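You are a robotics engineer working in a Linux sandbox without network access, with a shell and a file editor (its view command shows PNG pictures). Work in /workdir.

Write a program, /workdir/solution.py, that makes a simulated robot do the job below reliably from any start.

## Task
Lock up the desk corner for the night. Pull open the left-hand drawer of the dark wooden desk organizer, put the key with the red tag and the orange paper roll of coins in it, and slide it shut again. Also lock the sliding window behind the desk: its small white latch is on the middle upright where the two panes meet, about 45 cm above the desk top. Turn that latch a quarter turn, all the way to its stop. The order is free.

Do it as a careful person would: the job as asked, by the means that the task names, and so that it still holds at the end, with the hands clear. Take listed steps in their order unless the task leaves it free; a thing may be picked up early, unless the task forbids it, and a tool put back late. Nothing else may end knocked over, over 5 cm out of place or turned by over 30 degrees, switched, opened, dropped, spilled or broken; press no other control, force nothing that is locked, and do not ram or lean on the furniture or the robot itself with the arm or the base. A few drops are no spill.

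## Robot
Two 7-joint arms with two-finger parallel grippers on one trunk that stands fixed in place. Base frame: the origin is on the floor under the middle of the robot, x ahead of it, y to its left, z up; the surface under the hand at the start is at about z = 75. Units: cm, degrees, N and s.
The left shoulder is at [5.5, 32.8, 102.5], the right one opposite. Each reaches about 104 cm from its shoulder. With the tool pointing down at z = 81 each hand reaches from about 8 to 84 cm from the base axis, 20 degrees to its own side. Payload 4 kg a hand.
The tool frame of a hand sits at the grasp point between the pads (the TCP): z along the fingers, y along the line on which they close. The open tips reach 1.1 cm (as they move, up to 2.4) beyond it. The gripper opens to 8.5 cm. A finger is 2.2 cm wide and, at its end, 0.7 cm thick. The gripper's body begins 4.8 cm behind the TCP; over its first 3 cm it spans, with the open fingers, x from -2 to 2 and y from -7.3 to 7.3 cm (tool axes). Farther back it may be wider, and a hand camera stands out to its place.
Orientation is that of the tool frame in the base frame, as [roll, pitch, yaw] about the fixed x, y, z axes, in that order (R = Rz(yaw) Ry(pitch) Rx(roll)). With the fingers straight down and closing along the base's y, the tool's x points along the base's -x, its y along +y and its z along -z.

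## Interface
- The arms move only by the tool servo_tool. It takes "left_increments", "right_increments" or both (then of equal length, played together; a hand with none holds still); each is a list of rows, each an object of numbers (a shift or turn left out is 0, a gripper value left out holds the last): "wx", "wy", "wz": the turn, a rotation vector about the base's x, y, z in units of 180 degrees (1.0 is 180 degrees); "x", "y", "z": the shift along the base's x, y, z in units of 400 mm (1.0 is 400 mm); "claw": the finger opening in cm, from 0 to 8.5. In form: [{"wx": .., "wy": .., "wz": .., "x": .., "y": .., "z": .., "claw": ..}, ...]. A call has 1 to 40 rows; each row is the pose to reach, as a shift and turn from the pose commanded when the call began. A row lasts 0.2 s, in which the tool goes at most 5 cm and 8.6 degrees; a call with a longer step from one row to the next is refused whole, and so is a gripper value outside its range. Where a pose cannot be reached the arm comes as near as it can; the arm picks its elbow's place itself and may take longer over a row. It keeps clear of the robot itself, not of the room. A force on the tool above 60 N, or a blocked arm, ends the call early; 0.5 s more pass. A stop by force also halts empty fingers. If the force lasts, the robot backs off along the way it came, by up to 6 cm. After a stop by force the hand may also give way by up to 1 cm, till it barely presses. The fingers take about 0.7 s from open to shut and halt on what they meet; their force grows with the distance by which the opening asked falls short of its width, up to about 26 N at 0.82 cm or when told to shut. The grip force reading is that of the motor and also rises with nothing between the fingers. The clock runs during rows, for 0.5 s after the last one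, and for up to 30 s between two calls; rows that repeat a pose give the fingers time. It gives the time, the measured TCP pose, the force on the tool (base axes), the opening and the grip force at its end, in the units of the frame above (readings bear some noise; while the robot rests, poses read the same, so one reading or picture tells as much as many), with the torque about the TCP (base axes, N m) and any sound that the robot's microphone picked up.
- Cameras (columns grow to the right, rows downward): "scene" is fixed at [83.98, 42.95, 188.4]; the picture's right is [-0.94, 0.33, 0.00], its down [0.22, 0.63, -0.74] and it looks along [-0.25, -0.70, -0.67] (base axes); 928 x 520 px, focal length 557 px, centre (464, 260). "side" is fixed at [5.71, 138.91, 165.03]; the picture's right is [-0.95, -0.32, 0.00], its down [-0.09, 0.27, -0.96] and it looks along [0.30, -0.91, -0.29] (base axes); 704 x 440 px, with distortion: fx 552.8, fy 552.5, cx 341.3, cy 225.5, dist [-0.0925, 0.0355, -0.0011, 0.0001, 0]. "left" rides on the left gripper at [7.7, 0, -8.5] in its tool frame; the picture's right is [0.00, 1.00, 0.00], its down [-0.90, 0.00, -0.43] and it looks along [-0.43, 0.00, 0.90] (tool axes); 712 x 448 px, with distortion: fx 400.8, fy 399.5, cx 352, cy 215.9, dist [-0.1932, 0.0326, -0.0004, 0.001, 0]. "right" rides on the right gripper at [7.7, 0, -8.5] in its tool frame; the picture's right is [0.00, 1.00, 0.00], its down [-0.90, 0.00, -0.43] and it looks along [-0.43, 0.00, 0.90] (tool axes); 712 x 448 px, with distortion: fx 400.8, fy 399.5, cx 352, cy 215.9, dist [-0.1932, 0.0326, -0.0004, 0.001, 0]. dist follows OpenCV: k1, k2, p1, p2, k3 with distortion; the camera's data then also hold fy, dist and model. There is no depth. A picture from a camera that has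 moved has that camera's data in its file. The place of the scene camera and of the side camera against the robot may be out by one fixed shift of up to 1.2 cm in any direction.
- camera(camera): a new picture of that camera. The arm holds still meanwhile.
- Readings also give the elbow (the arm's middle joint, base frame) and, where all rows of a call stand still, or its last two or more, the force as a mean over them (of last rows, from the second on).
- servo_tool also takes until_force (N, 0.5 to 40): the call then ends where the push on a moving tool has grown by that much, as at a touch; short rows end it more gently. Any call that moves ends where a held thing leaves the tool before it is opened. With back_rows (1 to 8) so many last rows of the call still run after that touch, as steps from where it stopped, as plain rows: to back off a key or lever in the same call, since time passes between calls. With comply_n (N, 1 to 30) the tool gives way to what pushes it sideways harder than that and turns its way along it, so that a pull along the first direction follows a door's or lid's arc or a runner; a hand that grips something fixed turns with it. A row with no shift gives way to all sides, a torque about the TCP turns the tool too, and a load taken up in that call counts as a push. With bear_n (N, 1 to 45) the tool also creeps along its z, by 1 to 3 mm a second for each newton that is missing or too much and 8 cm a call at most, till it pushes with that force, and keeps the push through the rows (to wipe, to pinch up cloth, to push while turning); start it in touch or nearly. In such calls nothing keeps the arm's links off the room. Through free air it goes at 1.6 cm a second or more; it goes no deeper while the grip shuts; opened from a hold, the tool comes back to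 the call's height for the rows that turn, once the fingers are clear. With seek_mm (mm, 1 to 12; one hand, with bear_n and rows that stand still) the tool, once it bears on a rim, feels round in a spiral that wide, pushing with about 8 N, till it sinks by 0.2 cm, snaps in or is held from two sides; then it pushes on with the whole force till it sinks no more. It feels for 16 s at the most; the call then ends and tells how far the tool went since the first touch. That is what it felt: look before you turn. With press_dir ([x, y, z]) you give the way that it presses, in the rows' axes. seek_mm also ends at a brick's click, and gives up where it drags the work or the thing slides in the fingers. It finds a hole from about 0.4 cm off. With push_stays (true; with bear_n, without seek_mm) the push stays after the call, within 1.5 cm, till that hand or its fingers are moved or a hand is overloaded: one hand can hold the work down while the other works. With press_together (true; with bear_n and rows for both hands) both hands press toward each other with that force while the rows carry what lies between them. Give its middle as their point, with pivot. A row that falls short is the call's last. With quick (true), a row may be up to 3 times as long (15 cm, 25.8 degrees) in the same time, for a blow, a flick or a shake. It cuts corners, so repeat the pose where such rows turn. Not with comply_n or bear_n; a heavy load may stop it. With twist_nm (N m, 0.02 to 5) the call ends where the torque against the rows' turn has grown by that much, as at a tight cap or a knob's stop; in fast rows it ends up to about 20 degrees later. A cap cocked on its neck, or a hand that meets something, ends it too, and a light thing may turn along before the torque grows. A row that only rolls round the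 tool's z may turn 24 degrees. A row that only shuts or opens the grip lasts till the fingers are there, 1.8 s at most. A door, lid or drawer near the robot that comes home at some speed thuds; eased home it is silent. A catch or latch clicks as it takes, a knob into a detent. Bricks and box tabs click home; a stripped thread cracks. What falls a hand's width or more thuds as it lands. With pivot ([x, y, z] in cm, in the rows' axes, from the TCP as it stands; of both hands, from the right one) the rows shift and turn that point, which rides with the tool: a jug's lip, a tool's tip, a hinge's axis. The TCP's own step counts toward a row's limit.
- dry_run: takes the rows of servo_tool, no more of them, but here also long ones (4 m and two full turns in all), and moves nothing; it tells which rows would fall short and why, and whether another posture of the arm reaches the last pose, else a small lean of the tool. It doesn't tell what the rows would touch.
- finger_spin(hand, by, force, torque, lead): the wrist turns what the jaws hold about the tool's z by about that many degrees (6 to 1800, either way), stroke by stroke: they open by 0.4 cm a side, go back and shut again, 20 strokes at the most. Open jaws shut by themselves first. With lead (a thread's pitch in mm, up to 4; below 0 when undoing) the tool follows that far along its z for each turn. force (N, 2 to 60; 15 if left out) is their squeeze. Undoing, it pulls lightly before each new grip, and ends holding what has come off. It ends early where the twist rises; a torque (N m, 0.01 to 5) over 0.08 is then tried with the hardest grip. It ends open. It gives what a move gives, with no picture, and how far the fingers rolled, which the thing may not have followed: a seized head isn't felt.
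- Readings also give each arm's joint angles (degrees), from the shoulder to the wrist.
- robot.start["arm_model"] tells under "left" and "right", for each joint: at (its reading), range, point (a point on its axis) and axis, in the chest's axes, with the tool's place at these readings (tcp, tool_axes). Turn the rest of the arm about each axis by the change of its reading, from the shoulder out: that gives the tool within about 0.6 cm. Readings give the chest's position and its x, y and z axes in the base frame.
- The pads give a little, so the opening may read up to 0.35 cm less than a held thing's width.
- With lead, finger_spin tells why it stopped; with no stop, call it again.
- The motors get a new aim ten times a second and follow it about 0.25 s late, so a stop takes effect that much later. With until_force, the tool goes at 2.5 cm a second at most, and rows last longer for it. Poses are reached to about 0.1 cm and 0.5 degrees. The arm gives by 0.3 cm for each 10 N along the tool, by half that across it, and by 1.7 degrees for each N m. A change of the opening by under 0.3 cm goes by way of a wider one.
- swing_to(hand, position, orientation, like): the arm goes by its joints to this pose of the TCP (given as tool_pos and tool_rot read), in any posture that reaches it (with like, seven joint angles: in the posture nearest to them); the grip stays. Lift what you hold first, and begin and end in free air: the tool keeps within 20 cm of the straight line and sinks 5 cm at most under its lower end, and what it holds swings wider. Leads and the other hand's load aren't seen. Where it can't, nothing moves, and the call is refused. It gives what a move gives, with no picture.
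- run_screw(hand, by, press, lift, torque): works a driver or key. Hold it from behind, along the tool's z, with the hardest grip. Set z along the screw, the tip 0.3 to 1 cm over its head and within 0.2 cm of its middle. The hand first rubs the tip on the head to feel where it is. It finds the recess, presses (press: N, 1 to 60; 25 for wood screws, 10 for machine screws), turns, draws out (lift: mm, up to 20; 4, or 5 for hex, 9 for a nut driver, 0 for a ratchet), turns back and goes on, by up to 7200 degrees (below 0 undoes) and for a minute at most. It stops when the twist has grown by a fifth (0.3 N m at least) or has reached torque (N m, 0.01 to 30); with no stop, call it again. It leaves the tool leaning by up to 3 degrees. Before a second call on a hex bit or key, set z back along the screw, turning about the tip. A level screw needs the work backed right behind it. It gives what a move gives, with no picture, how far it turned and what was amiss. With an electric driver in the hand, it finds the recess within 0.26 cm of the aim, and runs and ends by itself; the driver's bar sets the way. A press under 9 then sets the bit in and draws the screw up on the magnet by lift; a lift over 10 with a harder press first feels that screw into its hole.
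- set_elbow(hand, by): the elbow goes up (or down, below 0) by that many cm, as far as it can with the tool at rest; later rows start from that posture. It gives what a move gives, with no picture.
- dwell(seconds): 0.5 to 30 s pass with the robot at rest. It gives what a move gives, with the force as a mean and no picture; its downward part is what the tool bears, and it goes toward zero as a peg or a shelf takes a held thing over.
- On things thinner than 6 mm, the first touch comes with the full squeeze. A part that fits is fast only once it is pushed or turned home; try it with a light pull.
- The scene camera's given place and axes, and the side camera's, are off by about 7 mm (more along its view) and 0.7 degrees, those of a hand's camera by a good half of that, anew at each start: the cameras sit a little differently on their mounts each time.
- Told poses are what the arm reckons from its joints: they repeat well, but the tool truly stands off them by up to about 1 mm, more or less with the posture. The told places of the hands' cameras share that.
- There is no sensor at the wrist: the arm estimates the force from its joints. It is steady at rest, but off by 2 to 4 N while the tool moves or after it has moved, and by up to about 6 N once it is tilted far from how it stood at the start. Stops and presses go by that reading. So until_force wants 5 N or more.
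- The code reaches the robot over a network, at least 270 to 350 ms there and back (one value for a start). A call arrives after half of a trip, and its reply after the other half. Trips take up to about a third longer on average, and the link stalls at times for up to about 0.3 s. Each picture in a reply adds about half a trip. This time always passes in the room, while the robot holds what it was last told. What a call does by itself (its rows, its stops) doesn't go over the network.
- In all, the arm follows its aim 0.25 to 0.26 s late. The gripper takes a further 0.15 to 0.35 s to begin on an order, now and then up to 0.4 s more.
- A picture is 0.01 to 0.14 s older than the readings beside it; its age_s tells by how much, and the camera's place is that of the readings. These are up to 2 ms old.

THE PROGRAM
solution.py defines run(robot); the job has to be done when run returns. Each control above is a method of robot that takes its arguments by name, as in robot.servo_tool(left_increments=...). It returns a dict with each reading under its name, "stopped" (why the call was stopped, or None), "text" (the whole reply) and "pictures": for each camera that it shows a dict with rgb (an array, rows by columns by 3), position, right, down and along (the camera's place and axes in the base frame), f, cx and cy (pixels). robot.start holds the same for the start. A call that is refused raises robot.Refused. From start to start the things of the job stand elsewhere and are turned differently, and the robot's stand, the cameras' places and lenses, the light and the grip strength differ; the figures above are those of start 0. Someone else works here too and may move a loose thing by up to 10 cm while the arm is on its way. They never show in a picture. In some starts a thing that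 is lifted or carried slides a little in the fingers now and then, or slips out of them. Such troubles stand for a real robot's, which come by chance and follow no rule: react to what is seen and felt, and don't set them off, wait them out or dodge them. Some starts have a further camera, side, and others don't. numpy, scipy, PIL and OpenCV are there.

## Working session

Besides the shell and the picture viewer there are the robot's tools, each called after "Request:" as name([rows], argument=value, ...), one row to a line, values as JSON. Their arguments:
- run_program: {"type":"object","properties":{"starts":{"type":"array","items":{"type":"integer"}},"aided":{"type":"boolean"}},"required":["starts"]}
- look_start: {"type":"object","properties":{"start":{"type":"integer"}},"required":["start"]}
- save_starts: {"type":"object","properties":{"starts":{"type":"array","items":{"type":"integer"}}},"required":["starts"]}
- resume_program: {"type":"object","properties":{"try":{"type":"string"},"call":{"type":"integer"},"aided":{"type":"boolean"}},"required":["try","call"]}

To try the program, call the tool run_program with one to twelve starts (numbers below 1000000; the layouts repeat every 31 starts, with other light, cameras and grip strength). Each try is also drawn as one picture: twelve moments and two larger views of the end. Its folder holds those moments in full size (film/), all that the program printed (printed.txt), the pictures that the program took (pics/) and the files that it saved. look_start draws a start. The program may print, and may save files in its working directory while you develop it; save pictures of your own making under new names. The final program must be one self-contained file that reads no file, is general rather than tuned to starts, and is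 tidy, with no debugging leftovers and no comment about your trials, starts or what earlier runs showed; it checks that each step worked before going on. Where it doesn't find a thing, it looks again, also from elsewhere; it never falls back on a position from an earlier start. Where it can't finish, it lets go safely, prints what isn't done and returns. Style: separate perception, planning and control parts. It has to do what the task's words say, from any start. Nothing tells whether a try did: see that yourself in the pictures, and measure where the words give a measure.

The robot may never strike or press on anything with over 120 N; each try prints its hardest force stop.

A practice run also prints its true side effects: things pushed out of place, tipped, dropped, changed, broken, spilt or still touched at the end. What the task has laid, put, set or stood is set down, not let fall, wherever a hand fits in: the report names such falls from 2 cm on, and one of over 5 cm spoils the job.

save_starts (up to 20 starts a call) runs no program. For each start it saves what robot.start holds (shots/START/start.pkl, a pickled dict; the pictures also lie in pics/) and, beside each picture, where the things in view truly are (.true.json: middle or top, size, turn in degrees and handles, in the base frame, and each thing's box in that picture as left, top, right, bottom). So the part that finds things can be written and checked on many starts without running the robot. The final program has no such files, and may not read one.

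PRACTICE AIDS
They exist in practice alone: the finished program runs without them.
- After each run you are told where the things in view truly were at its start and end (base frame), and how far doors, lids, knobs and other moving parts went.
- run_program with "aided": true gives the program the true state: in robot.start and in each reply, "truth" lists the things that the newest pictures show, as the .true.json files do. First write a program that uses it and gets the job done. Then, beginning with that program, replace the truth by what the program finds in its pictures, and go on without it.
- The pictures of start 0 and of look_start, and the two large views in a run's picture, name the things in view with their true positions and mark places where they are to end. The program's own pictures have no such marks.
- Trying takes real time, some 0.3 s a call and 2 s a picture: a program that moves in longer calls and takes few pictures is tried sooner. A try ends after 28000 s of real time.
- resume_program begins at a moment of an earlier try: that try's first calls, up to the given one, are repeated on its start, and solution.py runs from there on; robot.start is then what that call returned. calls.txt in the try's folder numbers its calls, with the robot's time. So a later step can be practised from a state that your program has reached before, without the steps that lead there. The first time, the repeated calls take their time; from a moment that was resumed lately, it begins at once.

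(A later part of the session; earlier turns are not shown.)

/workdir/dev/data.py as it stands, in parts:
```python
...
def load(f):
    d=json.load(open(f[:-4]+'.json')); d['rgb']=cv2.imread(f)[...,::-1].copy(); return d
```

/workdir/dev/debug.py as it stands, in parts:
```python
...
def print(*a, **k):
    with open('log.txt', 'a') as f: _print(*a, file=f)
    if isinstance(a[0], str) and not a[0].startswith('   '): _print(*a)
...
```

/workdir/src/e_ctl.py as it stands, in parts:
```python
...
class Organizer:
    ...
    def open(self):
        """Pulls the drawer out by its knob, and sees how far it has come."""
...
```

Request:
run_program(starts=[20,21,22,23,24,25,26,27,28,29,30])

```text
start 20: the program ran to its end; ended at 195 s after 96 calls; force stops 0; side effects: none; picture: runs/023_start20/film.png
truly, at the start (base frame, cm): stamp drawer middle [60.4, -28.2, 78.2], slid to 0.0 (shut 0.0, open 11.0); ignition key middle [68.0, -22.6, 84.4], turned -45.0 degrees; coin roll middle [61.1, -31.8, 85.2], turned 118.0 degrees; window latch middle [79.3, -84.6, 121.9], turned to 90.0 degrees (shut 0.0, open 90.0); glasses case lid middle [41.0, -44.8, 87.0], turned to -0.0 degrees (shut 0.0, open 100.0); glasses case middle [41.0, -44.8, 85.0], turned -133.0 degrees; desk organizer middle [51.8, -40.9, 79.8], turned -137.0 degrees; clip drawer middle [38.7, -48.9, 78.2], slid to -0.0 (shut 0.0, open 11.0); knitted hat middle [46.7, -61.1, 87.6]; stuffed tote bag middle [60.1, 53.0, 93.9], turned -135.0 degrees
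truly, at the end (base frame, cm): stamp drawer middle [60.4, -28.2, 78.2], slid to -0.0 (shut 0.0, open 11.0); ignition key middle [66.3, -25.0, 77.0], turned 44.0 degrees; coin roll middle [59.1, -30.5, 77.8], turned 134.0 degrees; window latch middle [78.5, -85.4, 121.0], turned to -0.0 degrees (shut 0.0, open 90.0); berry box rear flap middle [87.5, -53.8, 107.6], turned to -0.0 degrees (shut -88.0, open 175.0); tall carton wall-side flap middle [43.6, -83.6, 101.0], turned to 2.0 degrees (shut -88.0, open 175.0); tied cable bundle middle [76.6, -50.6, 98.9], turned -83.0 degrees; floppy disk middle [54.5, -83.9, 91.4], turned -141.0 degrees; tall carton rear flap middle [43.5, -94.4, 101.0], turned to 3.0 degrees (shut -88.0, open 175.0); sliding window middle [98.9, -68.1, 143.9], slid to 0.0 (shut 0.0, open 45.0); diskette stand middle [54.6, -84.0, 89.5], turned -141.0 degrees; stuffed tote bag middle [60.1, 53.0, 93.9], turned -135.0 degrees; berry box middle [80.6, -46.7, 97.8], turned -136.0 degrees; knitted hat middle [46.7, -61.1, 87.6]; tall carton front flap middle [32.6, -83.5, 96.0], turned to 172.0 degrees (shut -88.0, open 175.0); old modem middle [85.2, -42.1, 97.4], turned -131.0 degrees
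truly, parts that move: stamp drawer slides from 0 (shut) to 110 (open) mm: 0 at the start, 0 to 108.6 on the way, -0 at the end; window latch turns from 0 (shut) to 90 (open) degrees: 90 at the start, -0 to 90 on the way, -0 at the end; glasses case lid turns from 0 (shut) to 100 (open) degrees: -0 at the start, -0 to -0 on the way, -0 at the end; clip drawer slides from 0 (shut) to 110 (open) mm: -0 at the start, -0 to -0 on the way, 0 at the end; berry box wall-side flap turns from -88 (shut) to 175 (open) degrees: 22 at the start, 22 to 22 on the way, 22 at the end; berry box rear flap turns from -88 (shut) to 175 (open) degrees: -0 at the start, -0 to -0 on the way, -0 at the end; sliding window slides from 0 (shut) to 450 (open) mm: 0 at the start, 0 to 0 on the way, 0 at the end; tall carton wall-side flap turns from -88 (shut) to 175 (open) degrees: 2 at the start, 2 to 2 on the way, 2 at the end
The key and the coins are in the shut drawer, and the window is locked.

start 21: the program ran to its end; ended at 208 s after 96 calls; force stops 0; side effects: none; picture: runs/023_start21/film.png
truly, at the start (base frame, cm): stamp drawer middle [67.5, -21.1, 78.2], slid to 0.0 (shut 0.0, open 11.0); ignition key middle [75.0, -15.5, 84.4], turned -45.0 degrees; coin roll middle [65.6, -27.2, 85.2], turned -177.0 degrees; window latch middle [86.4, -77.6, 121.9], turned to 90.0 degrees (shut 0.0, open 90.0); glasses case lid middle [48.1, -37.8, 87.0], turned to -0.0 degrees (shut 0.0, open 100.0); glasses case middle [48.1, -37.8, 85.0], turned -133.0 degrees; knitted hat middle [53.8, -54.0, 87.6]; clip drawer middle [45.7, -41.8, 78.2], slid to -0.0 (shut 0.0, open 11.0); desk organizer middle [58.8, -33.8, 79.8], turned -137.0 degrees; pencil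 middle [39.6, -64.4, 85.3], turned -128.0 degrees; pen middle [37.0, -66.3, 84.9], turned -152.0 degrees; pen middle [38.1, -67.3, 85.0], turned -91.0 degrees; pencil cup middle [38.4, -65.5, 82.9], turned -135.0 degrees
truly, at the end (base frame, cm): stamp drawer middle [67.5, -21.1, 78.2], slid to -0.0 (shut 0.0, open 11.0); ignition key middle [73.8, -18.0, 77.0], turned -135.0 degrees; coin roll middle [64.7, -25.2, 77.8], turned -47.0 degrees; window latch middle [85.6, -78.4, 121.0], turned to -0.0 degrees (shut 0.0, open 90.0); berry box rear flap middle [94.5, -46.7, 107.6], turned to -0.0 degrees (shut -88.0, open 175.0); tall carton wall-side flap middle [50.7, -76.6, 101.0], turned to 2.0 degrees (shut -88.0, open 175.0); tied cable bundle middle [83.6, -43.5, 98.9], turned -83.0 degrees; floppy disk middle [61.6, -76.8, 91.4], turned -141.0 degrees; tall carton rear flap middle [50.6, -87.4, 101.0], turned to 3.0 degrees (shut -88.0, open 175.0); sliding window middle [105.9, -61.0, 143.9], slid to -0.0 (shut 0.0, open 45.0); diskette stand middle [61.7, -76.9, 89.5], turned -141.0 degrees; berry box middle [87.7, -39.6, 97.8], turned -136.0 degrees; knitted hat middle [53.8, -54.0, 87.6]; old modem middle [92.3, -35.0, 97.4], turned -131.0 degrees; tall carton front flap middle [39.6, -76.4, 96.0], turned to 172.0 degrees (shut -88.0, open 175.0)
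truly, parts that move: stamp drawer slides from 0 (shut) to 110 (open) mm: 0 at the start, 0 to 108.8 on the way, -0 at the end; window latch turns from 0 (shut) to 90 (open) degrees: 90 at the start, -0 to 90 on the way, -0 at the end; glasses case lid turns from 0 (shut) to 100 (open) degrees: -0 at the start, -0 to -0 on the way, -0 at the end; clip drawer slides from 0 (shut) to 110 (open) mm: -0 at the start, -0 to -0 on the way, 0 at the end; writing board slides from 0 (shut) to 300 (open) mm: 0 at the start, 0 to 0 on the way, 0 at the end; berry box wall-side flap turns from -88 (shut) to 175 (open) degrees: 22 at the start, 22 to 22 on the way, 22 at the end; berry box rear flap turns from -88 (shut) to 175 (open) degrees: -0 at the start, -0 to -0 on the way, -0 at the end; sliding window slides from 0 (shut) to 450 (open) mm: 0 at the start, 0 to 0 on the way, -0 at the end
The key and the coins are in the shut drawer, and the window is locked.

start 22: the program ran to its end; ended at 201 s after 95 calls; force stops 0; side effects: none; picture: runs/023_start22/film.png
truly, at the start (base frame, cm): stamp drawer middle [71.0, -17.6, 78.2], slid to 0.0 (shut 0.0, open 11.0); ignition key middle [78.6, -11.9, 84.4], turned -45.0 degrees; coin roll middle [65.6, -18.5, 85.2], turned 152.0 degrees; window latch middle [89.9, -74.0, 121.9], turned to 90.0 degrees (shut 0.0, open 90.0); glasses case lid middle [51.7, -34.2, 87.0], turned to -0.0 degrees (shut 0.0, open 100.0); glasses case middle [51.7, -34.2, 85.0], turned -133.0 degrees; knitted hat middle [57.3, -50.5, 87.6]; clip drawer middle [49.3, -38.2, 78.2], slid to 0.0 (shut 0.0, open 11.0); pencil middle [43.2, -60.9, 85.3], turned -128.0 degrees; pen middle [40.5, -62.8, 84.9], turned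 -152.0 degrees; pen middle [41.6, -63.7, 85.0], turned -91.0 degrees; desk organizer middle [62.4, -30.3, 79.8], turned -137.0 degrees; pencil cup middle [41.9, -62.0, 82.9], turned -135.0 degrees; tall carton front flap middle [43.2, -72.9, 96.0], turned to 172.0 degrees (shut -88.0, open 175.0); staple remover middle [30.7, -59.9, 80.0], turned 155.0 degrees; composition book middle [34.6, -59.4, 77.0], turned -136.0 degrees
truly, at the end (base frame, cm): stamp drawer middle [71.0, -17.6, 78.2], slid to -0.0 (shut 0.0, open 11.0); ignition key middle [77.3, -14.7, 77.0], turned -138.0 degrees; coin roll middle [67.9, -21.6, 77.8], turned 133.0 degrees; window latch middle [89.1, -74.8, 121.0], turned to -0.0 degrees (shut 0.0, open 90.0); berry box rear flap middle [98.1, -43.1, 107.6], turned to -0.0 degrees (shut -88.0, open 175.0); tall carton wall-side flap middle [54.3, -73.0, 101.0], turned to 2.0 degrees (shut -88.0, open 175.0); tied cable bundle middle [87.2, -40.0, 98.9], turned -83.0 degrees; floppy disk middle [65.1, -73.3, 91.4], turned -141.0 degrees; tall carton rear flap middle [54.1, -83.8, 101.0], turned to 3.0 degrees (shut -88.0, open 175.0); diskette stand middle [65.2, -73.4, 89.5], turned -141.0 degrees; sliding window middle [109.5, -57.5, 143.9], slid to 0.0 (shut 0.0, open 45.0); berry box middle [91.2, -36.1, 97.8], turned -136.0 degrees; knitted hat middle [57.3, -50.5, 87.6]; tall carton front flap middle [43.2, -72.9, 96.0], turned to 172.0 degrees (shut -88.0, open 175.0); old modem middle [95.8, -31.5, 97.4], turned -131.0 degrees
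truly, parts that move: stamp drawer slides from 0 (shut) to 110 (open) mm: 0 at the start, 0 to 109 on the way, -0 at the end; window latch turns from 0 (shut) to 90 (open) degrees: 90 at the start, -0 to 90 on the way, -0 at the end; glasses case lid turns from 0 (shut) to 100 (open) degrees: -0 at the start, -0 to -0 on the way, -0 at the end; clip drawer slides from 0 (shut) to 110 (open) mm: 0 at the start, 0 to 0 on the way, 0 at the end; tall carton front flap turns from -88 (shut) to 175 (open) degrees: 172 at the start, 172 to 172 on the way, 172 at the end; writing board slides from 0 (shut) to 300 (open) mm: 0 at the start, 0 to 0 on the way, 0 at the end; berry box wall-side flap turns from -88 (shut) to 175 (open) degrees: 22 at the start, 22 to 22 on the way, 22 at the end; berry box rear flap turns from -88 (shut) to 175 (open) degrees: -0 at the start, -0 to -0 on the way, -0 at the end
The key and the coins are in the shut drawer, and the window is locked.

start 23: the program ran to its end; ended at 199 s after 96 calls; force stops 0; side effects: none; picture: runs/023_start23/film.png
truly, at the start (base frame, cm): stamp drawer middle [60.4, -28.2, 78.2], slid to 0.0 (shut 0.0, open 11.0); ignition key middle [68.0, -22.6, 84.4], turned -45.0 degrees; coin roll middle [51.0, -36.0, 85.2], turned -14.0 degrees; window latch middle [79.3, -84.6, 121.9], turned to 90.0 degrees (shut 0.0, open 90.0); glasses case lid middle [41.0, -44.8, 87.0], turned to -0.0 degrees (shut 0.0, open 100.0); glasses case middle [41.0, -44.8, 85.0], turned -133.0 degrees; desk organizer middle [51.8, -40.9, 79.8], turned -137.0 degrees; clip drawer middle [38.7, -48.9, 78.2], slid to 0.0 (shut 0.0, open 11.0); knitted hat middle [46.7, -61.1, 87.6]; stuffed tote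 bag middle [60.1, 53.0, 93.9], turned -135.0 degrees
truly, at the end (base frame, cm): stamp drawer middle [60.4, -28.2, 78.2], slid to 0.0 (shut 0.0, open 11.0); ignition key middle [62.7, -28.4, 77.0], turned 45.0 degrees; coin roll middle [56.2, -33.1, 77.8], turned 133.0 degrees; window latch middle [78.5, -85.4, 121.0], turned to -0.0 degrees (shut 0.0, open 90.0); berry box rear flap middle [87.5, -53.8, 107.6], turned to -0.0 degrees (shut -88.0, open 175.0); tall carton wall-side flap middle [43.6, -83.6, 101.0], turned to 2.0 degrees (shut -88.0, open 175.0); tied cable bundle middle [76.6, -50.6, 98.9], turned -83.0 degrees; floppy disk middle [54.5, -83.9, 91.4], turned -141.0 degrees; tall carton rear flap middle [43.5, -94.4, 101.0], turned to 3.0 degrees (shut -88.0, open 175.0); sliding window middle [98.9, -68.1, 143.9], slid to -0.0 (shut 0.0, open 45.0); diskette stand middle [54.6, -84.0, 89.5], turned -141.0 degrees; stuffed tote bag middle [60.1, 53.0, 93.9], turned -135.0 degrees; berry box middle [80.6, -46.7, 97.8], turned -136.0 degrees; knitted hat middle [46.7, -61.1, 87.6]; tall carton front flap middle [32.6, -83.5, 96.0], turned to 172.0 degrees (shut -88.0, open 175.0); old modem middle [85.2, -42.1, 97.4], turned -131.0 degrees
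truly, parts that move: stamp drawer slides from 0 (shut) to 110 (open) mm: 0 at the start, 0 to 108.6 on the way, 0 at the end; window latch turns from 0 (shut) to 90 (open) degrees: 90 at the start, -0 to 90 on the way, -0 at the end; glasses case lid turns from 0 (shut) to 100 (open) degrees: -0 at the start, -0 to -0 on the way, -0 at the end; clip drawer slides from 0 (shut) to 110 (open) mm: 0 at the start, 0 to 0 on the way, 0 at the end; writing board slides from 0 (shut) to 300 (open) mm: 0 at the start, 0 to 0 on the way, 0 at the end; berry box wall-side flap turns from -88 (shut) to 175 (open) degrees: 22 at the start, 22 to 22 on the way, 22 at the end; berry box rear flap turns from -88 (shut) to 175 (open) degrees: -0 at the start, -0 to -0 on the way, -0 at the end; sliding window slides from 0 (shut) to 450 (open) mm: 0 at the start, 0 to 0 on the way, -0 at the end
The key and the coins are in the shut drawer, and the window is locked.

start 24: the program ran to its end; ended at 205 s after 95 calls; force stops 0; side effects: none; picture: runs/023_start24/film.png
truly, at the start (base frame, cm): stamp drawer middle [60.4, -28.2, 78.2], slid to 0.0 (shut 0.0, open 11.0); ignition key middle [68.0, -22.6, 84.4], turned -45.0 degrees; coin roll middle [49.6, -36.4, 85.2], turned 118.0 degrees; window latch middle [79.3, -84.6, 121.9], turned to 90.0 degrees (shut 0.0, open 90.0); glasses case lid middle [41.0, -44.8, 87.0], turned to -0.0 degrees (shut 0.0, open 100.0); glasses case middle [41.0, -44.8, 85.0], turned -133.0 degrees; desk organizer middle [51.8, -40.9, 79.8], turned -137.0 degrees; clip drawer middle [38.7, -48.9, 78.2], slid to 0.0 (shut 0.0, open 11.0); knitted hat middle [46.7, -61.1, 87.6]; stuffed tote bag middle [60.1,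 53.0, 93.9], turned -135.0 degrees
truly, at the end (base frame, cm): stamp drawer middle [60.4, -28.2, 78.2], slid to -0.0 (shut 0.0, open 11.0); ignition key middle [66.7, -25.1, 77.0], turned 44.0 degrees; coin roll middle [55.9, -32.7, 77.8], turned -47.0 degrees; window latch middle [78.5, -85.4, 121.0], turned to -0.0 degrees (shut 0.0, open 90.0); berry box rear flap middle [87.5, -53.8, 107.6], turned to -0.0 degrees (shut -88.0, open 175.0); tall carton wall-side flap middle [43.6, -83.6, 101.0], turned to 2.0 degrees (shut -88.0, open 175.0); tied cable bundle middle [76.6, -50.6, 98.9], turned -83.0 degrees; floppy disk middle [54.5, -83.9, 91.4], turned -141.0 degrees; tall carton rear flap middle [43.5, -94.4, 101.0], turned to 3.0 degrees (shut -88.0, open 175.0); sliding window middle [98.9, -68.1, 143.9], slid to -0.0 (shut 0.0, open 45.0); diskette stand middle [54.6, -84.0, 89.5], turned -141.0 degrees; stuffed tote bag middle [60.1, 53.0, 93.9], turned -135.0 degrees; berry box middle [80.6, -46.7, 97.8], turned -136.0 degrees; knitted hat middle [46.7, -61.1, 87.6]; tall carton front flap middle [32.6, -83.5, 96.0], turned to 172.0 degrees (shut -88.0, open 175.0); old modem middle [85.2, -42.1, 97.4], turned -131.0 degrees
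truly, parts that move: stamp drawer slides from 0 (shut) to 110 (open) mm: 0 at the start, 0 to 108.1 on the way, -0 at the end; window latch turns from 0 (shut) to 90 (open) degrees: 90 at the start, -0 to 90 on the way, -0 at the end; glasses case lid turns from 0 (shut) to 100 (open) degrees: -0 at the start, -0 to -0 on the way, -0 at the end; clip drawer slides from 0 (shut) to 110 (open) mm: 0 at the start, 0 to 0 on the way, 0 at the end; writing board slides from 0 (shut) to 300 (open) mm: 0 at the start, 0 to 0 on the way, 0 at the end; berry box wall-side flap turns from -88 (shut) to 175 (open) degrees: 22 at the start, 22 to 22 on the way, 22 at the end; berry box rear flap turns from -88 (shut) to 175 (open) degrees: -0 at the start, -0 to -0 on the way, -0 at the end; sliding window slides from 0 (shut) to 450 (open) mm: 0 at the start, 0 to 0 on the way, -0 at the end
The key and the coins are in the shut drawer, and the window is locked.

start 25: the program ran to its end; ended at 231 s after 105 calls; force stops 0; side effects: none; picture: runs/023_start25/film.png
truly, at the start (base frame, cm): stamp drawer middle [27.8, -67.7, 78.2], slid to 0.0 (shut 0.0, open 11.0); ignition key middle [37.1, -69.0, 84.4], turned -90.0 degrees; coin roll middle [24.6, -66.9, 85.2], turned -77.0 degrees; window latch middle [1.2, -120.9, 121.9], turned to 90.0 degrees (shut 0.0, open 90.0); reading lamp head middle [40.2, 45.7, 125.9], turned to -0.0 degrees (shut -25.0, open 40.0); reading lamp knob middle [45.4, 49.2, 134.2], turned to 0.0 degrees (shut 0.0, open 90.0); glasses case lid middle [2.3, -65.7, 87.0], turned to -0.0 degrees (shut 0.0, open 100.0); glasses case middle [2.3, -65.7, 85.0], turned -178.0 degrees; desk organizer middle [12.7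, -70.5, 79.8], turned 178.0 degrees; tied cable bundle middle [23.4, -94.9, 98.9], turned -128.0 degrees; berry box middle [29.0, -95.0, 97.8], turned 179.0 degrees; knitted hat middle [-5.2, -81.2, 87.6]; old modem middle [35.5, -95.0, 97.4], turned -176.0 degrees; clip drawer middle [-2.2, -66.9, 78.2], slid to 0.0 (shut 0.0, open 11.0); plastic document sleeve middle [29.5, -95.5, 90.1], turned -177.0 degrees; berry box wall-side flap middle [43.2, -95.2, 109.3], turned to 22.0 degrees (shut -88.0, open 175.0)
truly, at the end (base frame, cm): stamp drawer middle [27.8, -67.7, 78.2], slid to -0.0 (shut 0.0, open 11.0); ignition key middle [30.8, -69.6, 77.0], turned 0.0 degrees; coin roll middle [24.4, -68.5, 77.8], turned -92.0 degrees; window latch middle [0.1, -120.9, 121.0], turned to -0.0 degrees (shut 0.0, open 90.0); reading lamp head middle [40.2, 45.7, 125.9], turned to -0.0 degrees (shut -25.0, open 40.0); reading lamp knob middle [45.4, 49.2, 134.2], turned to 0.0 degrees (shut 0.0, open 90.0); tall carton wall-side flap middle [-23.3, -95.0, 101.0], turned to 2.0 degrees (shut -88.0, open 175.0); berry box rear flap middle [28.8, -104.8, 107.6], turned to -0.0 degrees (shut -88.0, open 175.0); tied cable bundle middle [23.4, -94.9, 98.9], turned -128.0 degrees; floppy disk middle [-15.8, -102.9, 91.4], turned 174.0 degrees; tall carton rear flap middle [-31.0, -102.5, 101.0], turned to 3.0 degrees (shut -88.0, open 175.0); sliding window middle [26.8, -123.1, 143.9], slid to -0.0 (shut 0.0, open 45.0); diskette stand middle [-15.8, -103.0, 89.5], turned 174.0 degrees; berry box middle [29.0, -95.0, 97.8], turned 179.0 degrees; knitted hat middle [-5.2, -81.2, 87.6]; tall carton front flap middle [-31.0, -87.0, 96.0], turned to 172.0 degrees (shut -88.0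, open 175.0)
truly, parts that move: stamp drawer slides from 0 (shut) to 110 (open) mm: 0 at the start, 0 to 107.1 on the way, -0 at the end; window latch turns from 0 (shut) to 90 (open) degrees: 90 at the start, -0 to 90 on the way, -0 at the end; reading lamp head turns from -25 (shut) to 40 (open) degrees: -0 at the start, -0 to -0 on the way, -0 at the end; reading lamp knob turns from 0 (shut) to 90 (open) degrees: 0 at the start, 0 to 0 on the way, 0 at the end; glasses case lid turns from 0 (shut) to 100 (open) degrees: -0 at the start, -0 to -0 on the way, -0 at the end; clip drawer slides from 0 (shut) to 110 (open) mm: 0 at the start, 0 to 0 on the way, 0 at the end; berry box wall-side flap turns from -88 (shut) to 175 (open) degrees: 22 at the start, 22 to 22 on the way, 22 at the end; berry box rear flap turns from -88 (shut) to 175 (open) degrees: -0 at the start, -0 to -0 on the way, -0 at the end
Trying again: the fingers missed the middle of the key.
The key and the coins are in the shut drawer, and the window is locked.

start 26: the program ran to its end; ended at 205 s after 97 calls; force stops 0; side effects: none; picture: runs/023_start26/film.png
truly, at the start (base frame, cm): stamp drawer middle [60.4, -28.2, 78.2], slid to 0.0 (shut 0.0, open 11.0); ignition key middle [68.0, -22.6, 84.4], turned -45.0 degrees; coin roll middle [58.0, -35.6, 85.2], turned 25.0 degrees; window latch middle [79.3, -84.6, 121.9], turned to 90.0 degrees (shut 0.0, open 90.0); glasses case lid middle [41.0, -44.8, 87.0], turned to -0.0 degrees (shut 0.0, open 100.0); glasses case middle [41.0, -44.8, 85.0], turned -133.0 degrees; desk organizer middle [51.8, -40.9, 79.8], turned -137.0 degrees; clip drawer middle [38.7, -48.9, 78.2], slid to 0.0 (shut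 0.0, open 11.0); knitted hat middle [46.7, -61.1, 87.6]; stuffed tote bag middle [60.1, 53.0, 93.9], turned -135.0 degrees
truly, at the end (base frame, cm): stamp drawer middle [60.4, -28.2, 78.2], slid to 0.0 (shut 0.0, open 11.0); ignition key middle [66.1, -24.8, 77.0], turned 42.0 degrees; coin roll middle [56.0, -33.2, 77.8], turned 134.0 degrees; window latch middle [78.5, -85.4, 121.0], turned to -0.0 degrees (shut 0.0, open 90.0); berry box rear flap middle [87.5, -53.8, 107.6], turned to -0.0 degrees (shut -88.0, open 175.0); tall carton wall-side flap middle [43.6, -83.6, 101.0], turned to 2.0 degrees (shut -88.0, open 175.0); tied cable bundle middle [76.6, -50.6, 98.9], turned -83.0 degrees; floppy disk middle [54.5, -83.9, 91.4], turned -141.0 degrees; tall carton rear flap middle [43.5, -94.4, 101.0], turned to 3.0 degrees (shut -88.0, open 175.0); diskette stand middle [54.6, -84.0, 89.5], turned -141.0 degrees; sliding window middle [98.9, -68.1, 143.9], slid to -0.0 (shut 0.0, open 45.0); berry box middle [80.6, -46.7, 97.8], turned -136.0 degrees; stuffed tote bag middle [60.1, 53.0, 93.9], turned -135.0 degrees; knitted hat middle [46.7, -61.1, 87.6]; tall carton front flap middle [32.6, -83.5, 96.0], turned to 172.0 degrees (shut -88.0, open 175.0); old modem middle [85.2, -42.1, 97.4], turned -131.0 degrees
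truly, parts that move: stamp drawer slides from 0 (shut) to 110 (open) mm: 0 at the start, 0 to 107.9 on the way, 0 at the end; window latch turns from 0 (shut) to 90 (open) degrees: 90 at the start, -0 to 90 on the way, -0 at the end; glasses case lid turns from 0 (shut) to 100 (open) degrees: -0 at the start, -0 to -0 on the way, -0 at the end; clip drawer slides from 0 (shut) to 110 (open) mm: 0 at the start, 0 to 0 on the way, 0 at the end; writing board slides from 0 (shut) to 300 (open) mm: 0 at the start, 0 to 0 on the way, 0 at the end; berry box wall-side flap turns from -88 (shut) to 175 (open) degrees: 22 at the start, 22 to 22 on the way, 22 at the end; berry box rear flap turns from -88 (shut) to 175 (open) degrees: -0 at the start, -0 to -0 on the way, -0 at the end; sliding window slides from 0 (shut) to 450 (open) mm: 0 at the start, 0 to 0 on the way, -0 at the end
The key and the coins are in the shut drawer, and the window is locked.

start 27: the program ran to its end; ended at 214 s after 95 calls; force stops 0; side effects: none; picture: runs/023_start27/film.png
truly, at the start (base frame, cm): stamp drawer middle [67.5, -21.1, 78.2], slid to 0.0 (shut 0.0, open 11.0); ignition key middle [75.0, -15.5, 84.4], turned -45.0 degrees; coin roll middle [62.7, -25.8, 85.2], turned -105.0 degrees; window latch middle [86.4, -77.6, 121.9], turned to 90.0 degrees (shut 0.0, open 90.0); glasses case lid middle [48.1, -37.8, 87.0], turned to -0.0 degrees (shut 0.0, open 100.0); glasses case middle [48.1, -37.8, 85.0], turned -133.0 degrees; knitted hat middle [53.8, -54.0, 87.6]; clip drawer middle [45.7, -41.8, 78.2], slid to 0.0 (shut 0.0, open 11.0); desk organizer middle [58.8, -33.8, 79.8], turned -137.0 degrees; pencil middle [39.6, -64.4, 85.3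], turned -128.0 degrees; pen middle [37.0, -66.3, 84.9], turned -152.0 degrees; pen middle [38.1, -67.3, 85.0], turned -91.0 degrees; pencil cup middle [38.4, -65.5, 82.9], turned -135.0 degrees
truly, at the end (base frame, cm): stamp drawer middle [67.5, -21.1, 78.2], slid to 0.0 (shut 0.0, open 11.0); ignition key middle [73.8, -18.0, 77.0], turned -136.0 degrees; coin roll middle [63.6, -26.3, 77.8], turned -47.0 degrees; window latch middle [85.6, -78.4, 121.0], turned to -0.0 degrees (shut 0.0, open 90.0); berry box rear flap middle [94.5, -46.7, 107.6], turned to -0.0 degrees (shut -88.0, open 175.0); tall carton wall-side flap middle [50.7, -76.6, 101.0], turned to 2.0 degrees (shut -88.0, open 175.0); tied cable bundle middle [83.6, -43.5, 98.9], turned -83.0 degrees; floppy disk middle [61.6, -76.8, 91.4], turned -141.0 degrees; tall carton rear flap middle [50.6, -87.4, 101.0], turned to 3.0 degrees (shut -88.0, open 175.0); sliding window middle [105.9, -61.0, 143.9], slid to -0.0 (shut 0.0, open 45.0); diskette stand middle [61.7, -76.9, 89.5], turned -141.0 degrees; berry box middle [87.7, -39.6, 97.8], turned -136.0 degrees; knitted hat middle [53.8, -54.0, 87.6]; tall carton front flap middle [39.6, -76.4, 96.0], turned to 172.0 degrees (shut -88.0, open 175.0); old modem middle [92.3, -35.0, 97.4], turned -131.0 degrees
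truly, parts that move: stamp drawer slides from 0 (shut) to 110 (open) mm: 0 at the start, 0 to 109.2 on the way, 0 at the end; window latch turns from 0 (shut) to 90 (open) degrees: 90 at the start, 0 to 90 on the way, -0 at the end; glasses case lid turns from 0 (shut) to 100 (open) degrees: -0 at the start, -0 to -0 on the way, -0 at the end; clip drawer slides from 0 (shut) to 110 (open) mm: 0 at the start, 0 to 0 on the way, 0 at the end; writing board slides from 0 (shut) to 300 (open) mm: 0 at the start, 0 to 0 on the way, 0 at the end; berry box wall-side flap turns from -88 (shut) to 175 (open) degrees: 22 at the start, 22 to 22 on the way, 22 at the end; berry box rear flap turns from -88 (shut) to 175 (open) degrees: -0 at the start, -0 to -0 on the way, -0 at the end; sliding window slides from 0 (shut) to 450 (open) mm: 0 at the start, 0 to 0 on the way, -0 at the end
The key and the coins are in the shut drawer, and the window is locked.

start 28: the program ran to its end; ended at 213 s after 98 calls; force stops 0; side effects: none; picture: runs/023_start28/film.png
truly, at the start (base frame, cm): stamp drawer middle [67.5, -21.1, 78.2], slid to 0.0 (shut 0.0, open 11.0); ignition key middle [75.0, -15.5, 84.4], turned -45.0 degrees; coin roll middle [60.6, -25.8, 85.2], turned -70.0 degrees; window latch middle [86.4, -77.6, 121.9], turned to 90.0 degrees (shut 0.0, open 90.0); glasses case lid middle [48.1, -37.8, 87.0], turned to -0.0 degrees (shut 0.0, open 100.0); glasses case middle [48.1, -37.8, 85.0], turned -133.0 degrees; knitted hat middle [53.8, -54.0, 87.6]; clip drawer middle [45.7, -41.8, 78.2], slid to 0.0 (shut 0.0, open 11.0); desk organizer middle [58.8, -33.8, 79.8], turned -137.0 degrees; pencil middle [39.6, -64.4, 85.3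], turned -128.0 degrees; pen middle [37.0, -66.3, 84.9], turned -152.0 degrees; pen middle [38.1, -67.3, 85.0], turned -91.0 degrees; pencil cup middle [38.4, -65.5, 82.9], turned -135.0 degrees
truly, at the end (base frame, cm): stamp drawer middle [67.5, -21.1, 78.2], slid to 0.0 (shut 0.0, open 11.0); ignition key middle [71.0, -20.5, 77.0], turned 42.0 degrees; coin roll middle [63.6, -26.4, 77.8], turned -46.0 degrees; window latch middle [85.6, -78.4, 121.0], turned to -0.0 degrees (shut 0.0, open 90.0); berry box rear flap middle [94.5, -46.7, 107.6], turned to -0.0 degrees (shut -88.0, open 175.0); tall carton wall-side flap middle [50.7, -76.6, 101.0], turned to 2.0 degrees (shut -88.0, open 175.0); tied cable bundle middle [83.6, -43.5, 98.9], turned -83.0 degrees; floppy disk middle [61.6, -76.8, 91.4], turned -141.0 degrees; tall carton rear flap middle [50.6, -87.4, 101.0], turned to 3.0 degrees (shut -88.0, open 175.0); sliding window middle [105.9, -61.0, 143.9], slid to -0.0 (shut 0.0, open 45.0); diskette stand middle [61.7, -76.9, 89.5], turned -141.0 degrees; berry box middle [87.7, -39.6, 97.8], turned -136.0 degrees; knitted hat middle [53.8, -54.0, 87.6]; old modem middle [92.3, -35.0, 97.4], turned -131.0 degrees; tall carton front flap middle [39.6, -76.4, 96.0], turned to 172.0 degrees (shut -88.0, open 175.0)
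truly, parts that move: stamp drawer slides from 0 (shut) to 110 (open) mm: 0 at the start, 0 to 109.3 on the way, 0 at the end; window latch turns from 0 (shut) to 90 (open) degrees: 90 at the start, -0 to 90 on the way, -0 at the end; glasses case lid turns from 0 (shut) to 100 (open) degrees: -0 at the start, -0 to -0 on the way, -0 at the end; clip drawer slides from 0 (shut) to 110 (open) mm: 0 at the start, 0 to 0 on the way, 0 at the end; writing board slides from 0 (shut) to 300 (open) mm: 0 at the start, 0 to 0 on the way, 0 at the end; berry box wall-side flap turns from -88 (shut) to 175 (open) degrees: 22 at the start, 22 to 22 on the way, 22 at the end; berry box rear flap turns from -88 (shut) to 175 (open) degrees: -0 at the start, -0 to -0 on the way, -0 at the end; sliding window slides from 0 (shut) to 450 (open) mm: 0 at the start, 0 to 0 on the way, -0 at the end
The key and the coins are in the shut drawer, and the window is locked.

start 29: the program ran to its end; ended at 209 s after 95 calls; force stops 0; side effects: none; picture: runs/023_start29/film.png
truly, at the start (base frame, cm): stamp drawer middle [67.5, -21.1, 78.2], slid to 0.0 (shut 0.0, open 11.0); ignition key middle [75.0, -15.5, 84.4], turned -45.0 degrees; coin roll middle [61.7, -22.1, 85.2], turned -98.0 degrees; window latch middle [86.4, -77.6, 121.9], turned to 90.0 degrees (shut 0.0, open 90.0); glasses case lid middle [48.1, -37.8, 87.0], turned to -0.0 degrees (shut 0.0, open 100.0); glasses case middle [48.1, -37.8, 85.0], turned -133.0 degrees; knitted hat middle [53.8, -54.0, 87.6]; clip drawer middle [45.7, -41.8, 78.2], slid to 0.0 (shut 0.0, open 11.0); desk organizer middle [58.8, -33.8, 79.8], turned -137.0 degrees; pencil middle [39.6, -64.4, 85.3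], turned -128.0 degrees; pen middle [37.0, -66.3, 84.9], turned -152.0 degrees; pen middle [38.1, -67.3, 85.0], turned -91.0 degrees; pencil cup middle [38.4, -65.5, 82.9], turned -135.0 degrees
truly, at the end (base frame, cm): stamp drawer middle [67.5, -21.1, 78.2], slid to 0.0 (shut 0.0, open 11.0); ignition key middle [73.6, -18.2, 77.0], turned -139.0 degrees; coin roll middle [63.4, -26.2, 77.8], turned -47.0 degrees; window latch middle [85.6, -78.4, 121.0], turned to -0.0 degrees (shut 0.0, open 90.0); berry box rear flap middle [94.5, -46.7, 107.6], turned to -0.0 degrees (shut -88.0, open 175.0); tall carton wall-side flap middle [50.7, -76.6, 101.0], turned to 2.0 degrees (shut -88.0, open 175.0); tied cable bundle middle [83.6, -43.5, 98.9], turned -83.0 degrees; floppy disk middle [61.6, -76.8, 91.4], turned -141.0 degrees; tall carton rear flap middle [50.6, -87.4, 101.0], turned to 3.0 degrees (shut -88.0, open 175.0); sliding window middle [105.9, -61.0, 143.9], slid to -0.0 (shut 0.0, open 45.0); diskette stand middle [61.7, -76.9, 89.5], turned -141.0 degrees; berry box middle [87.7, -39.6, 97.8], turned -136.0 degrees; knitted hat middle [53.8, -54.0, 87.6]; old modem middle [92.3, -35.0, 97.4], turned -131.0 degrees; tall carton front flap middle [39.6, -76.4, 96.0], turned to 172.0 degrees (shut -88.0, open 175.0)
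truly, parts that move: stamp drawer slides from 0 (shut) to 110 (open) mm: 0 at the start, 0 to 108.5 on the way, 0 at the end; window latch turns from 0 (shut) to 90 (open) degrees: 90 at the start, -0 to 90 on the way, -0 at the end; glasses case lid turns from 0 (shut) to 100 (open) degrees: -0 at the start, -0 to -0 on the way, -0 at the end; clip drawer slides from 0 (shut) to 110 (open) mm: 0 at the start, 0 to 0 on the way, 0 at the end; writing board slides from 0 (shut) to 300 (open) mm: 0 at the start, 0 to 0 on the way, 0 at the end; berry box wall-side flap turns from -88 (shut) to 175 (open) degrees: 22 at the start, 22 to 22 on the way, 22 at the end; berry box rear flap turns from -88 (shut) to 175 (open) degrees: -0 at the start, -0 to -0 on the way, -0 at the end; sliding window slides from 0 (shut) to 450 (open) mm: 0 at the start, 0 to 0 on the way, -0 at the end
The key and the coins are in the shut drawer, and the window is locked.

start 30: the program ran to its end; ended at 204 s after 95 calls; force stops 0; side effects: none; picture: runs/023_start30/film.png
truly, at the start (base frame, cm): stamp drawer middle [71.0, -17.6, 78.2], slid to 0.0 (shut 0.0, open 11.0); ignition key middle [78.6, -11.9, 84.4], turned -45.0 degrees; coin roll middle [62.1, -24.3, 85.2], turned 18.0 degrees; window latch middle [89.9, -74.0, 121.9], turned to 90.0 degrees (shut 0.0, open 90.0); glasses case lid middle [51.7, -34.2, 87.0], turned to -0.0 degrees (shut 0.0, open 100.0); glasses case middle [51.7, -34.2, 85.0], turned -133.0 degrees; knitted hat middle [57.3, -50.5, 87.6]; clip drawer middle [49.3, -38.2, 78.2], slid to 0.0 (shut 0.0, open 11.0); pencil middle [43.2, -60.9, 85.3], turned -128.0 degrees; pen middle [40.5, -62.8, 84.9], turned -152.0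 degrees; pen middle [41.6, -63.7, 85.0], turned -91.0 degrees; desk organizer middle [62.4, -30.3, 79.8], turned -137.0 degrees; pencil cup middle [41.9, -62.0, 82.9], turned -135.0 degrees; tall carton front flap middle [43.2, -72.9, 96.0], turned to 172.0 degrees (shut -88.0, open 175.0); staple remover middle [30.7, -59.9, 80.0], turned 155.0 degrees; composition book middle [34.6, -59.4, 77.0], turned -136.0 degrees
truly, at the end (base frame, cm): stamp drawer middle [71.0, -17.6, 78.2], slid to 0.0 (shut 0.0, open 11.0); ignition key middle [77.1, -14.6, 77.0], turned -136.0 degrees; coin roll middle [67.0, -22.7, 77.8], turned 135.0 degrees; window latch middle [89.1, -74.8, 121.0], turned to -0.0 degrees (shut 0.0, open 90.0); tall carton wall-side flap middle [54.3, -73.0, 101.0], turned to 2.0 degrees (shut -88.0, open 175.0); berry box rear flap middle [98.1, -43.1, 107.6], turned to -0.0 degrees (shut -88.0, open 175.0); tied cable bundle middle [87.2, -40.0, 98.9], turned -83.0 degrees; floppy disk middle [65.1, -73.3, 91.4], turned -141.0 degrees; tall carton rear flap middle [54.1, -83.8, 101.0], turned to 3.0 degrees (shut -88.0, open 175.0); sliding window middle [109.5, -57.5, 143.9], slid to -0.0 (shut 0.0, open 45.0); diskette stand middle [65.2, -73.4, 89.5], turned -141.0 degrees; berry box middle [91.2, -36.1, 97.8], turned -136.0 degrees; knitted hat middle [57.3, -50.5, 87.6]; tall carton front flap middle [43.2, -72.9, 96.0], turned to 172.0 degrees (shut -88.0, open 175.0); old modem middle [95.8, -31.5, 97.4], turned -131.0 degrees
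truly, parts that move: stamp drawer slides from 0 (shut) to 110 (open) mm: 0 at the start, 0 to 108.9 on the way, 0 at the end; window latch turns from 0 (shut) to 90 (open) degrees: 90 at the start, -0 to 90 on the way, -0 at the end; glasses case lid turns from 0 (shut) to 100 (open) degrees: -0 at the start, -0 to -0 on the way, -0 at the end; clip drawer slides from 0 (shut) to 110 (open) mm: 0 at the start, 0 to 0 on the way, 0 at the end; tall carton front flap turns from -88 (shut) to 175 (open) degrees: 172 at the start, 172 to 172 on the way, 172 at the end; writing board slides from 0 (shut) to 300 (open) mm: 0 at the start, 0 to 0 on the way, 0 at the end; berry box wall-side flap turns from -88 (shut) to 175 (open) degrees: 22 at the start, 22 to 22 on the way, 22 at the end; berry box rear flap turns from -88 (shut) to 175 (open) degrees: -0 at the start, -0 to -0 on the way, -0 at the end
The key and the coins are in the shut drawer, and the window is locked.
```

```bash
cd /workdir && ls runs/023_start25/pics | grep png | tr '\n' ' '; echo; sed -n 36,62p runs/023_start25/calls.txt | cut -c1-170; cat mont.py
```

```text
000_left.png 000_right.png 000_scene.png 000_side.png 004_right.png 006_right.png 009_right.png 023_right.png 025_right.png 028_right.png 034_right.png 037_right.png 048_right.png 050_right.png 053_right.png 063_right.png 066_right.png 072_right.png 074_right.png 085_right.png 096_right.png 102_right.png 104_right.png 106_right.png 108_right.png 111_right.png 130_right.png 
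36 88.8 s camera
37 90.2 s servo_tool
38 90.7 s camera
39 94.8 s servo_tool
40 95.2 s camera
41 97.4 s servo_tool
42 102.2 s servo_tool
43 103.2 s servo_tool
44 104.9 s servo_tool
45 106.6 s servo_tool
46 110.3 s servo_tool
47 113.9 s servo_tool
48 114.2 s camera
49 118.2 s servo_tool
50 118.5 s camera
51 121.2 s servo_tool
52 126.0 s servo_tool
53 127.2 s servo_tool
54 129.3 s servo_tool
55 129.7 s camera
56 132.5 s servo_tool
57 132.9 s camera
58 136.3 s servo_tool
59 139.7 s servo_tool
60 143.0 s servo_tool
61 147.0 s servo_tool
62 148.4 s servo_tool
import sys,cv2,numpy as np
def mont(files,out,cols=2,scale=1.0,labels=None):
    ims=[cv2.imread(f) if isinstance(f,str) else f for f in files]
    ims=[cv2.resize(i,None,fx=scale,fy=scale,interpolation=cv2.INTER_AREA if scale<1 else cv2.INTER_CUBIC) for i in ims]
    h=max(i.shape[0] for i in ims); w=max(i.shape[1] for i in ims)
    rows=(len(ims)+cols-1)//cols
    M=np.zeros((rows*h,cols*w,3),np.uint8)
    for k,i in enumerate(ims):
        r,c=divmod(k,cols); M[r*h:r*h+i.shape[0],c*w:c*w+i.shape[1]]=i
        l=labels[k] if labels else (files[k][-28:] if isinstance(files[k],str) else '')
        cv2.putText(M,str(l),(c*w+4,r*h+14),0,0.45,(0,255,255),1)
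    cv2.imwrite(out,M)
if __name__=='__main__':
    mont(sys.argv[4:],sys.argv[1],int(sys.argv[2]),float(sys.argv[3]))
```

View /workdir/runs/023_start25/film.png

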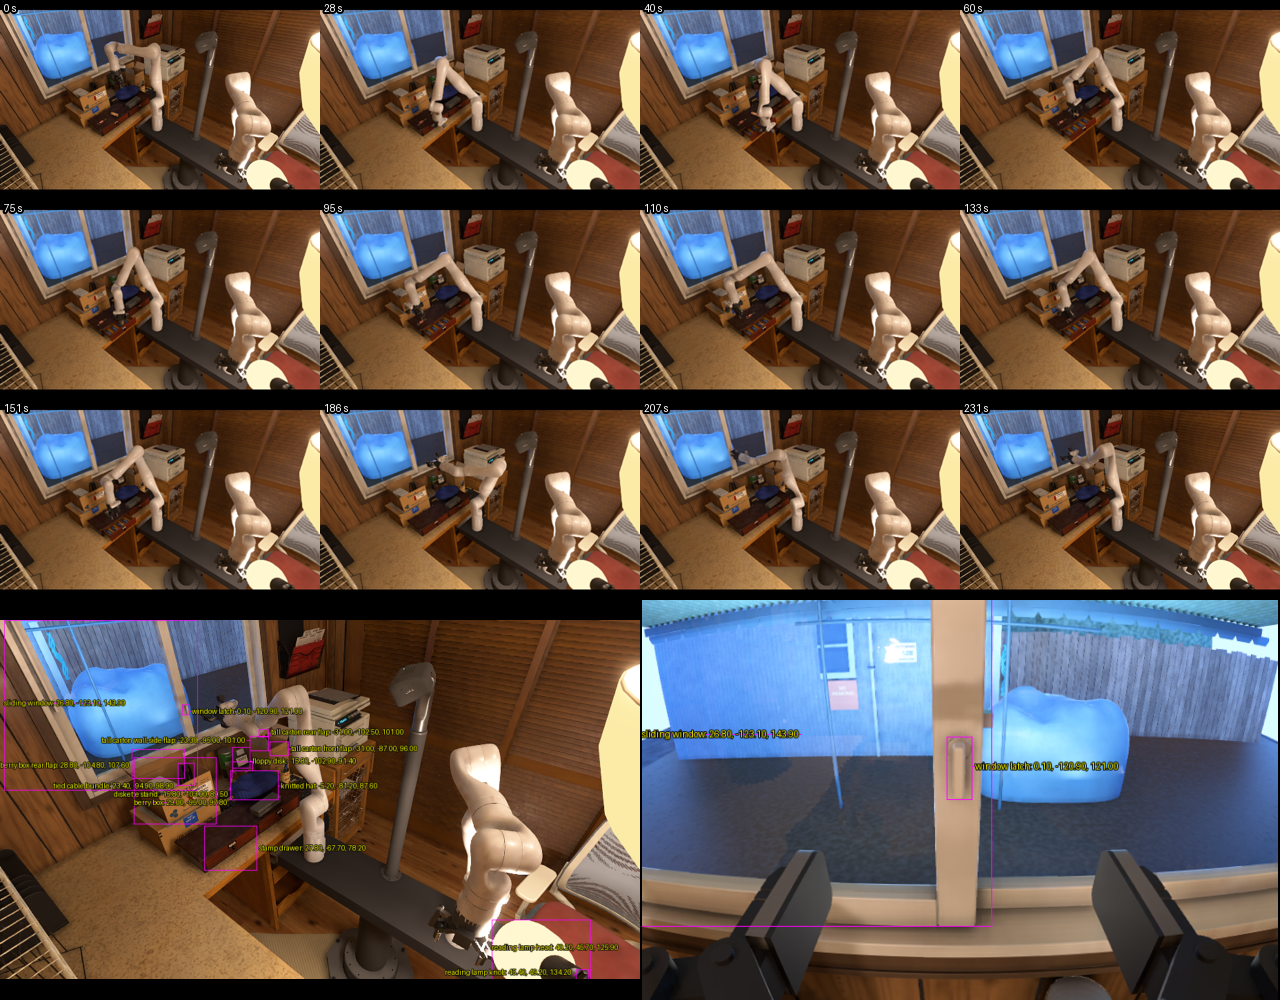

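```bash
cd /workdir && P=runs/023_start25/pics; python3 mont.py /tmp/m25.png 2 0.8 $P/050_right.png $P/053_right.png $P/063_right.png $P/066_right.png $P/072_right.png $P/085_right.png; python3 - <<'E'
import json
for n in ('050','053','063','066'):
    d=json.load(open(f'/workdir/runs/023_start25/pics/{n}_right.json')); print(n,d.get('position'))
E
```

```text
050 [25.34, -54.76, 112.01]
053 [45.52, -69.0, 99.88]
063 [25.27, -54.78, 111.95]
066 [35.61, -69.84, 99.88]
```

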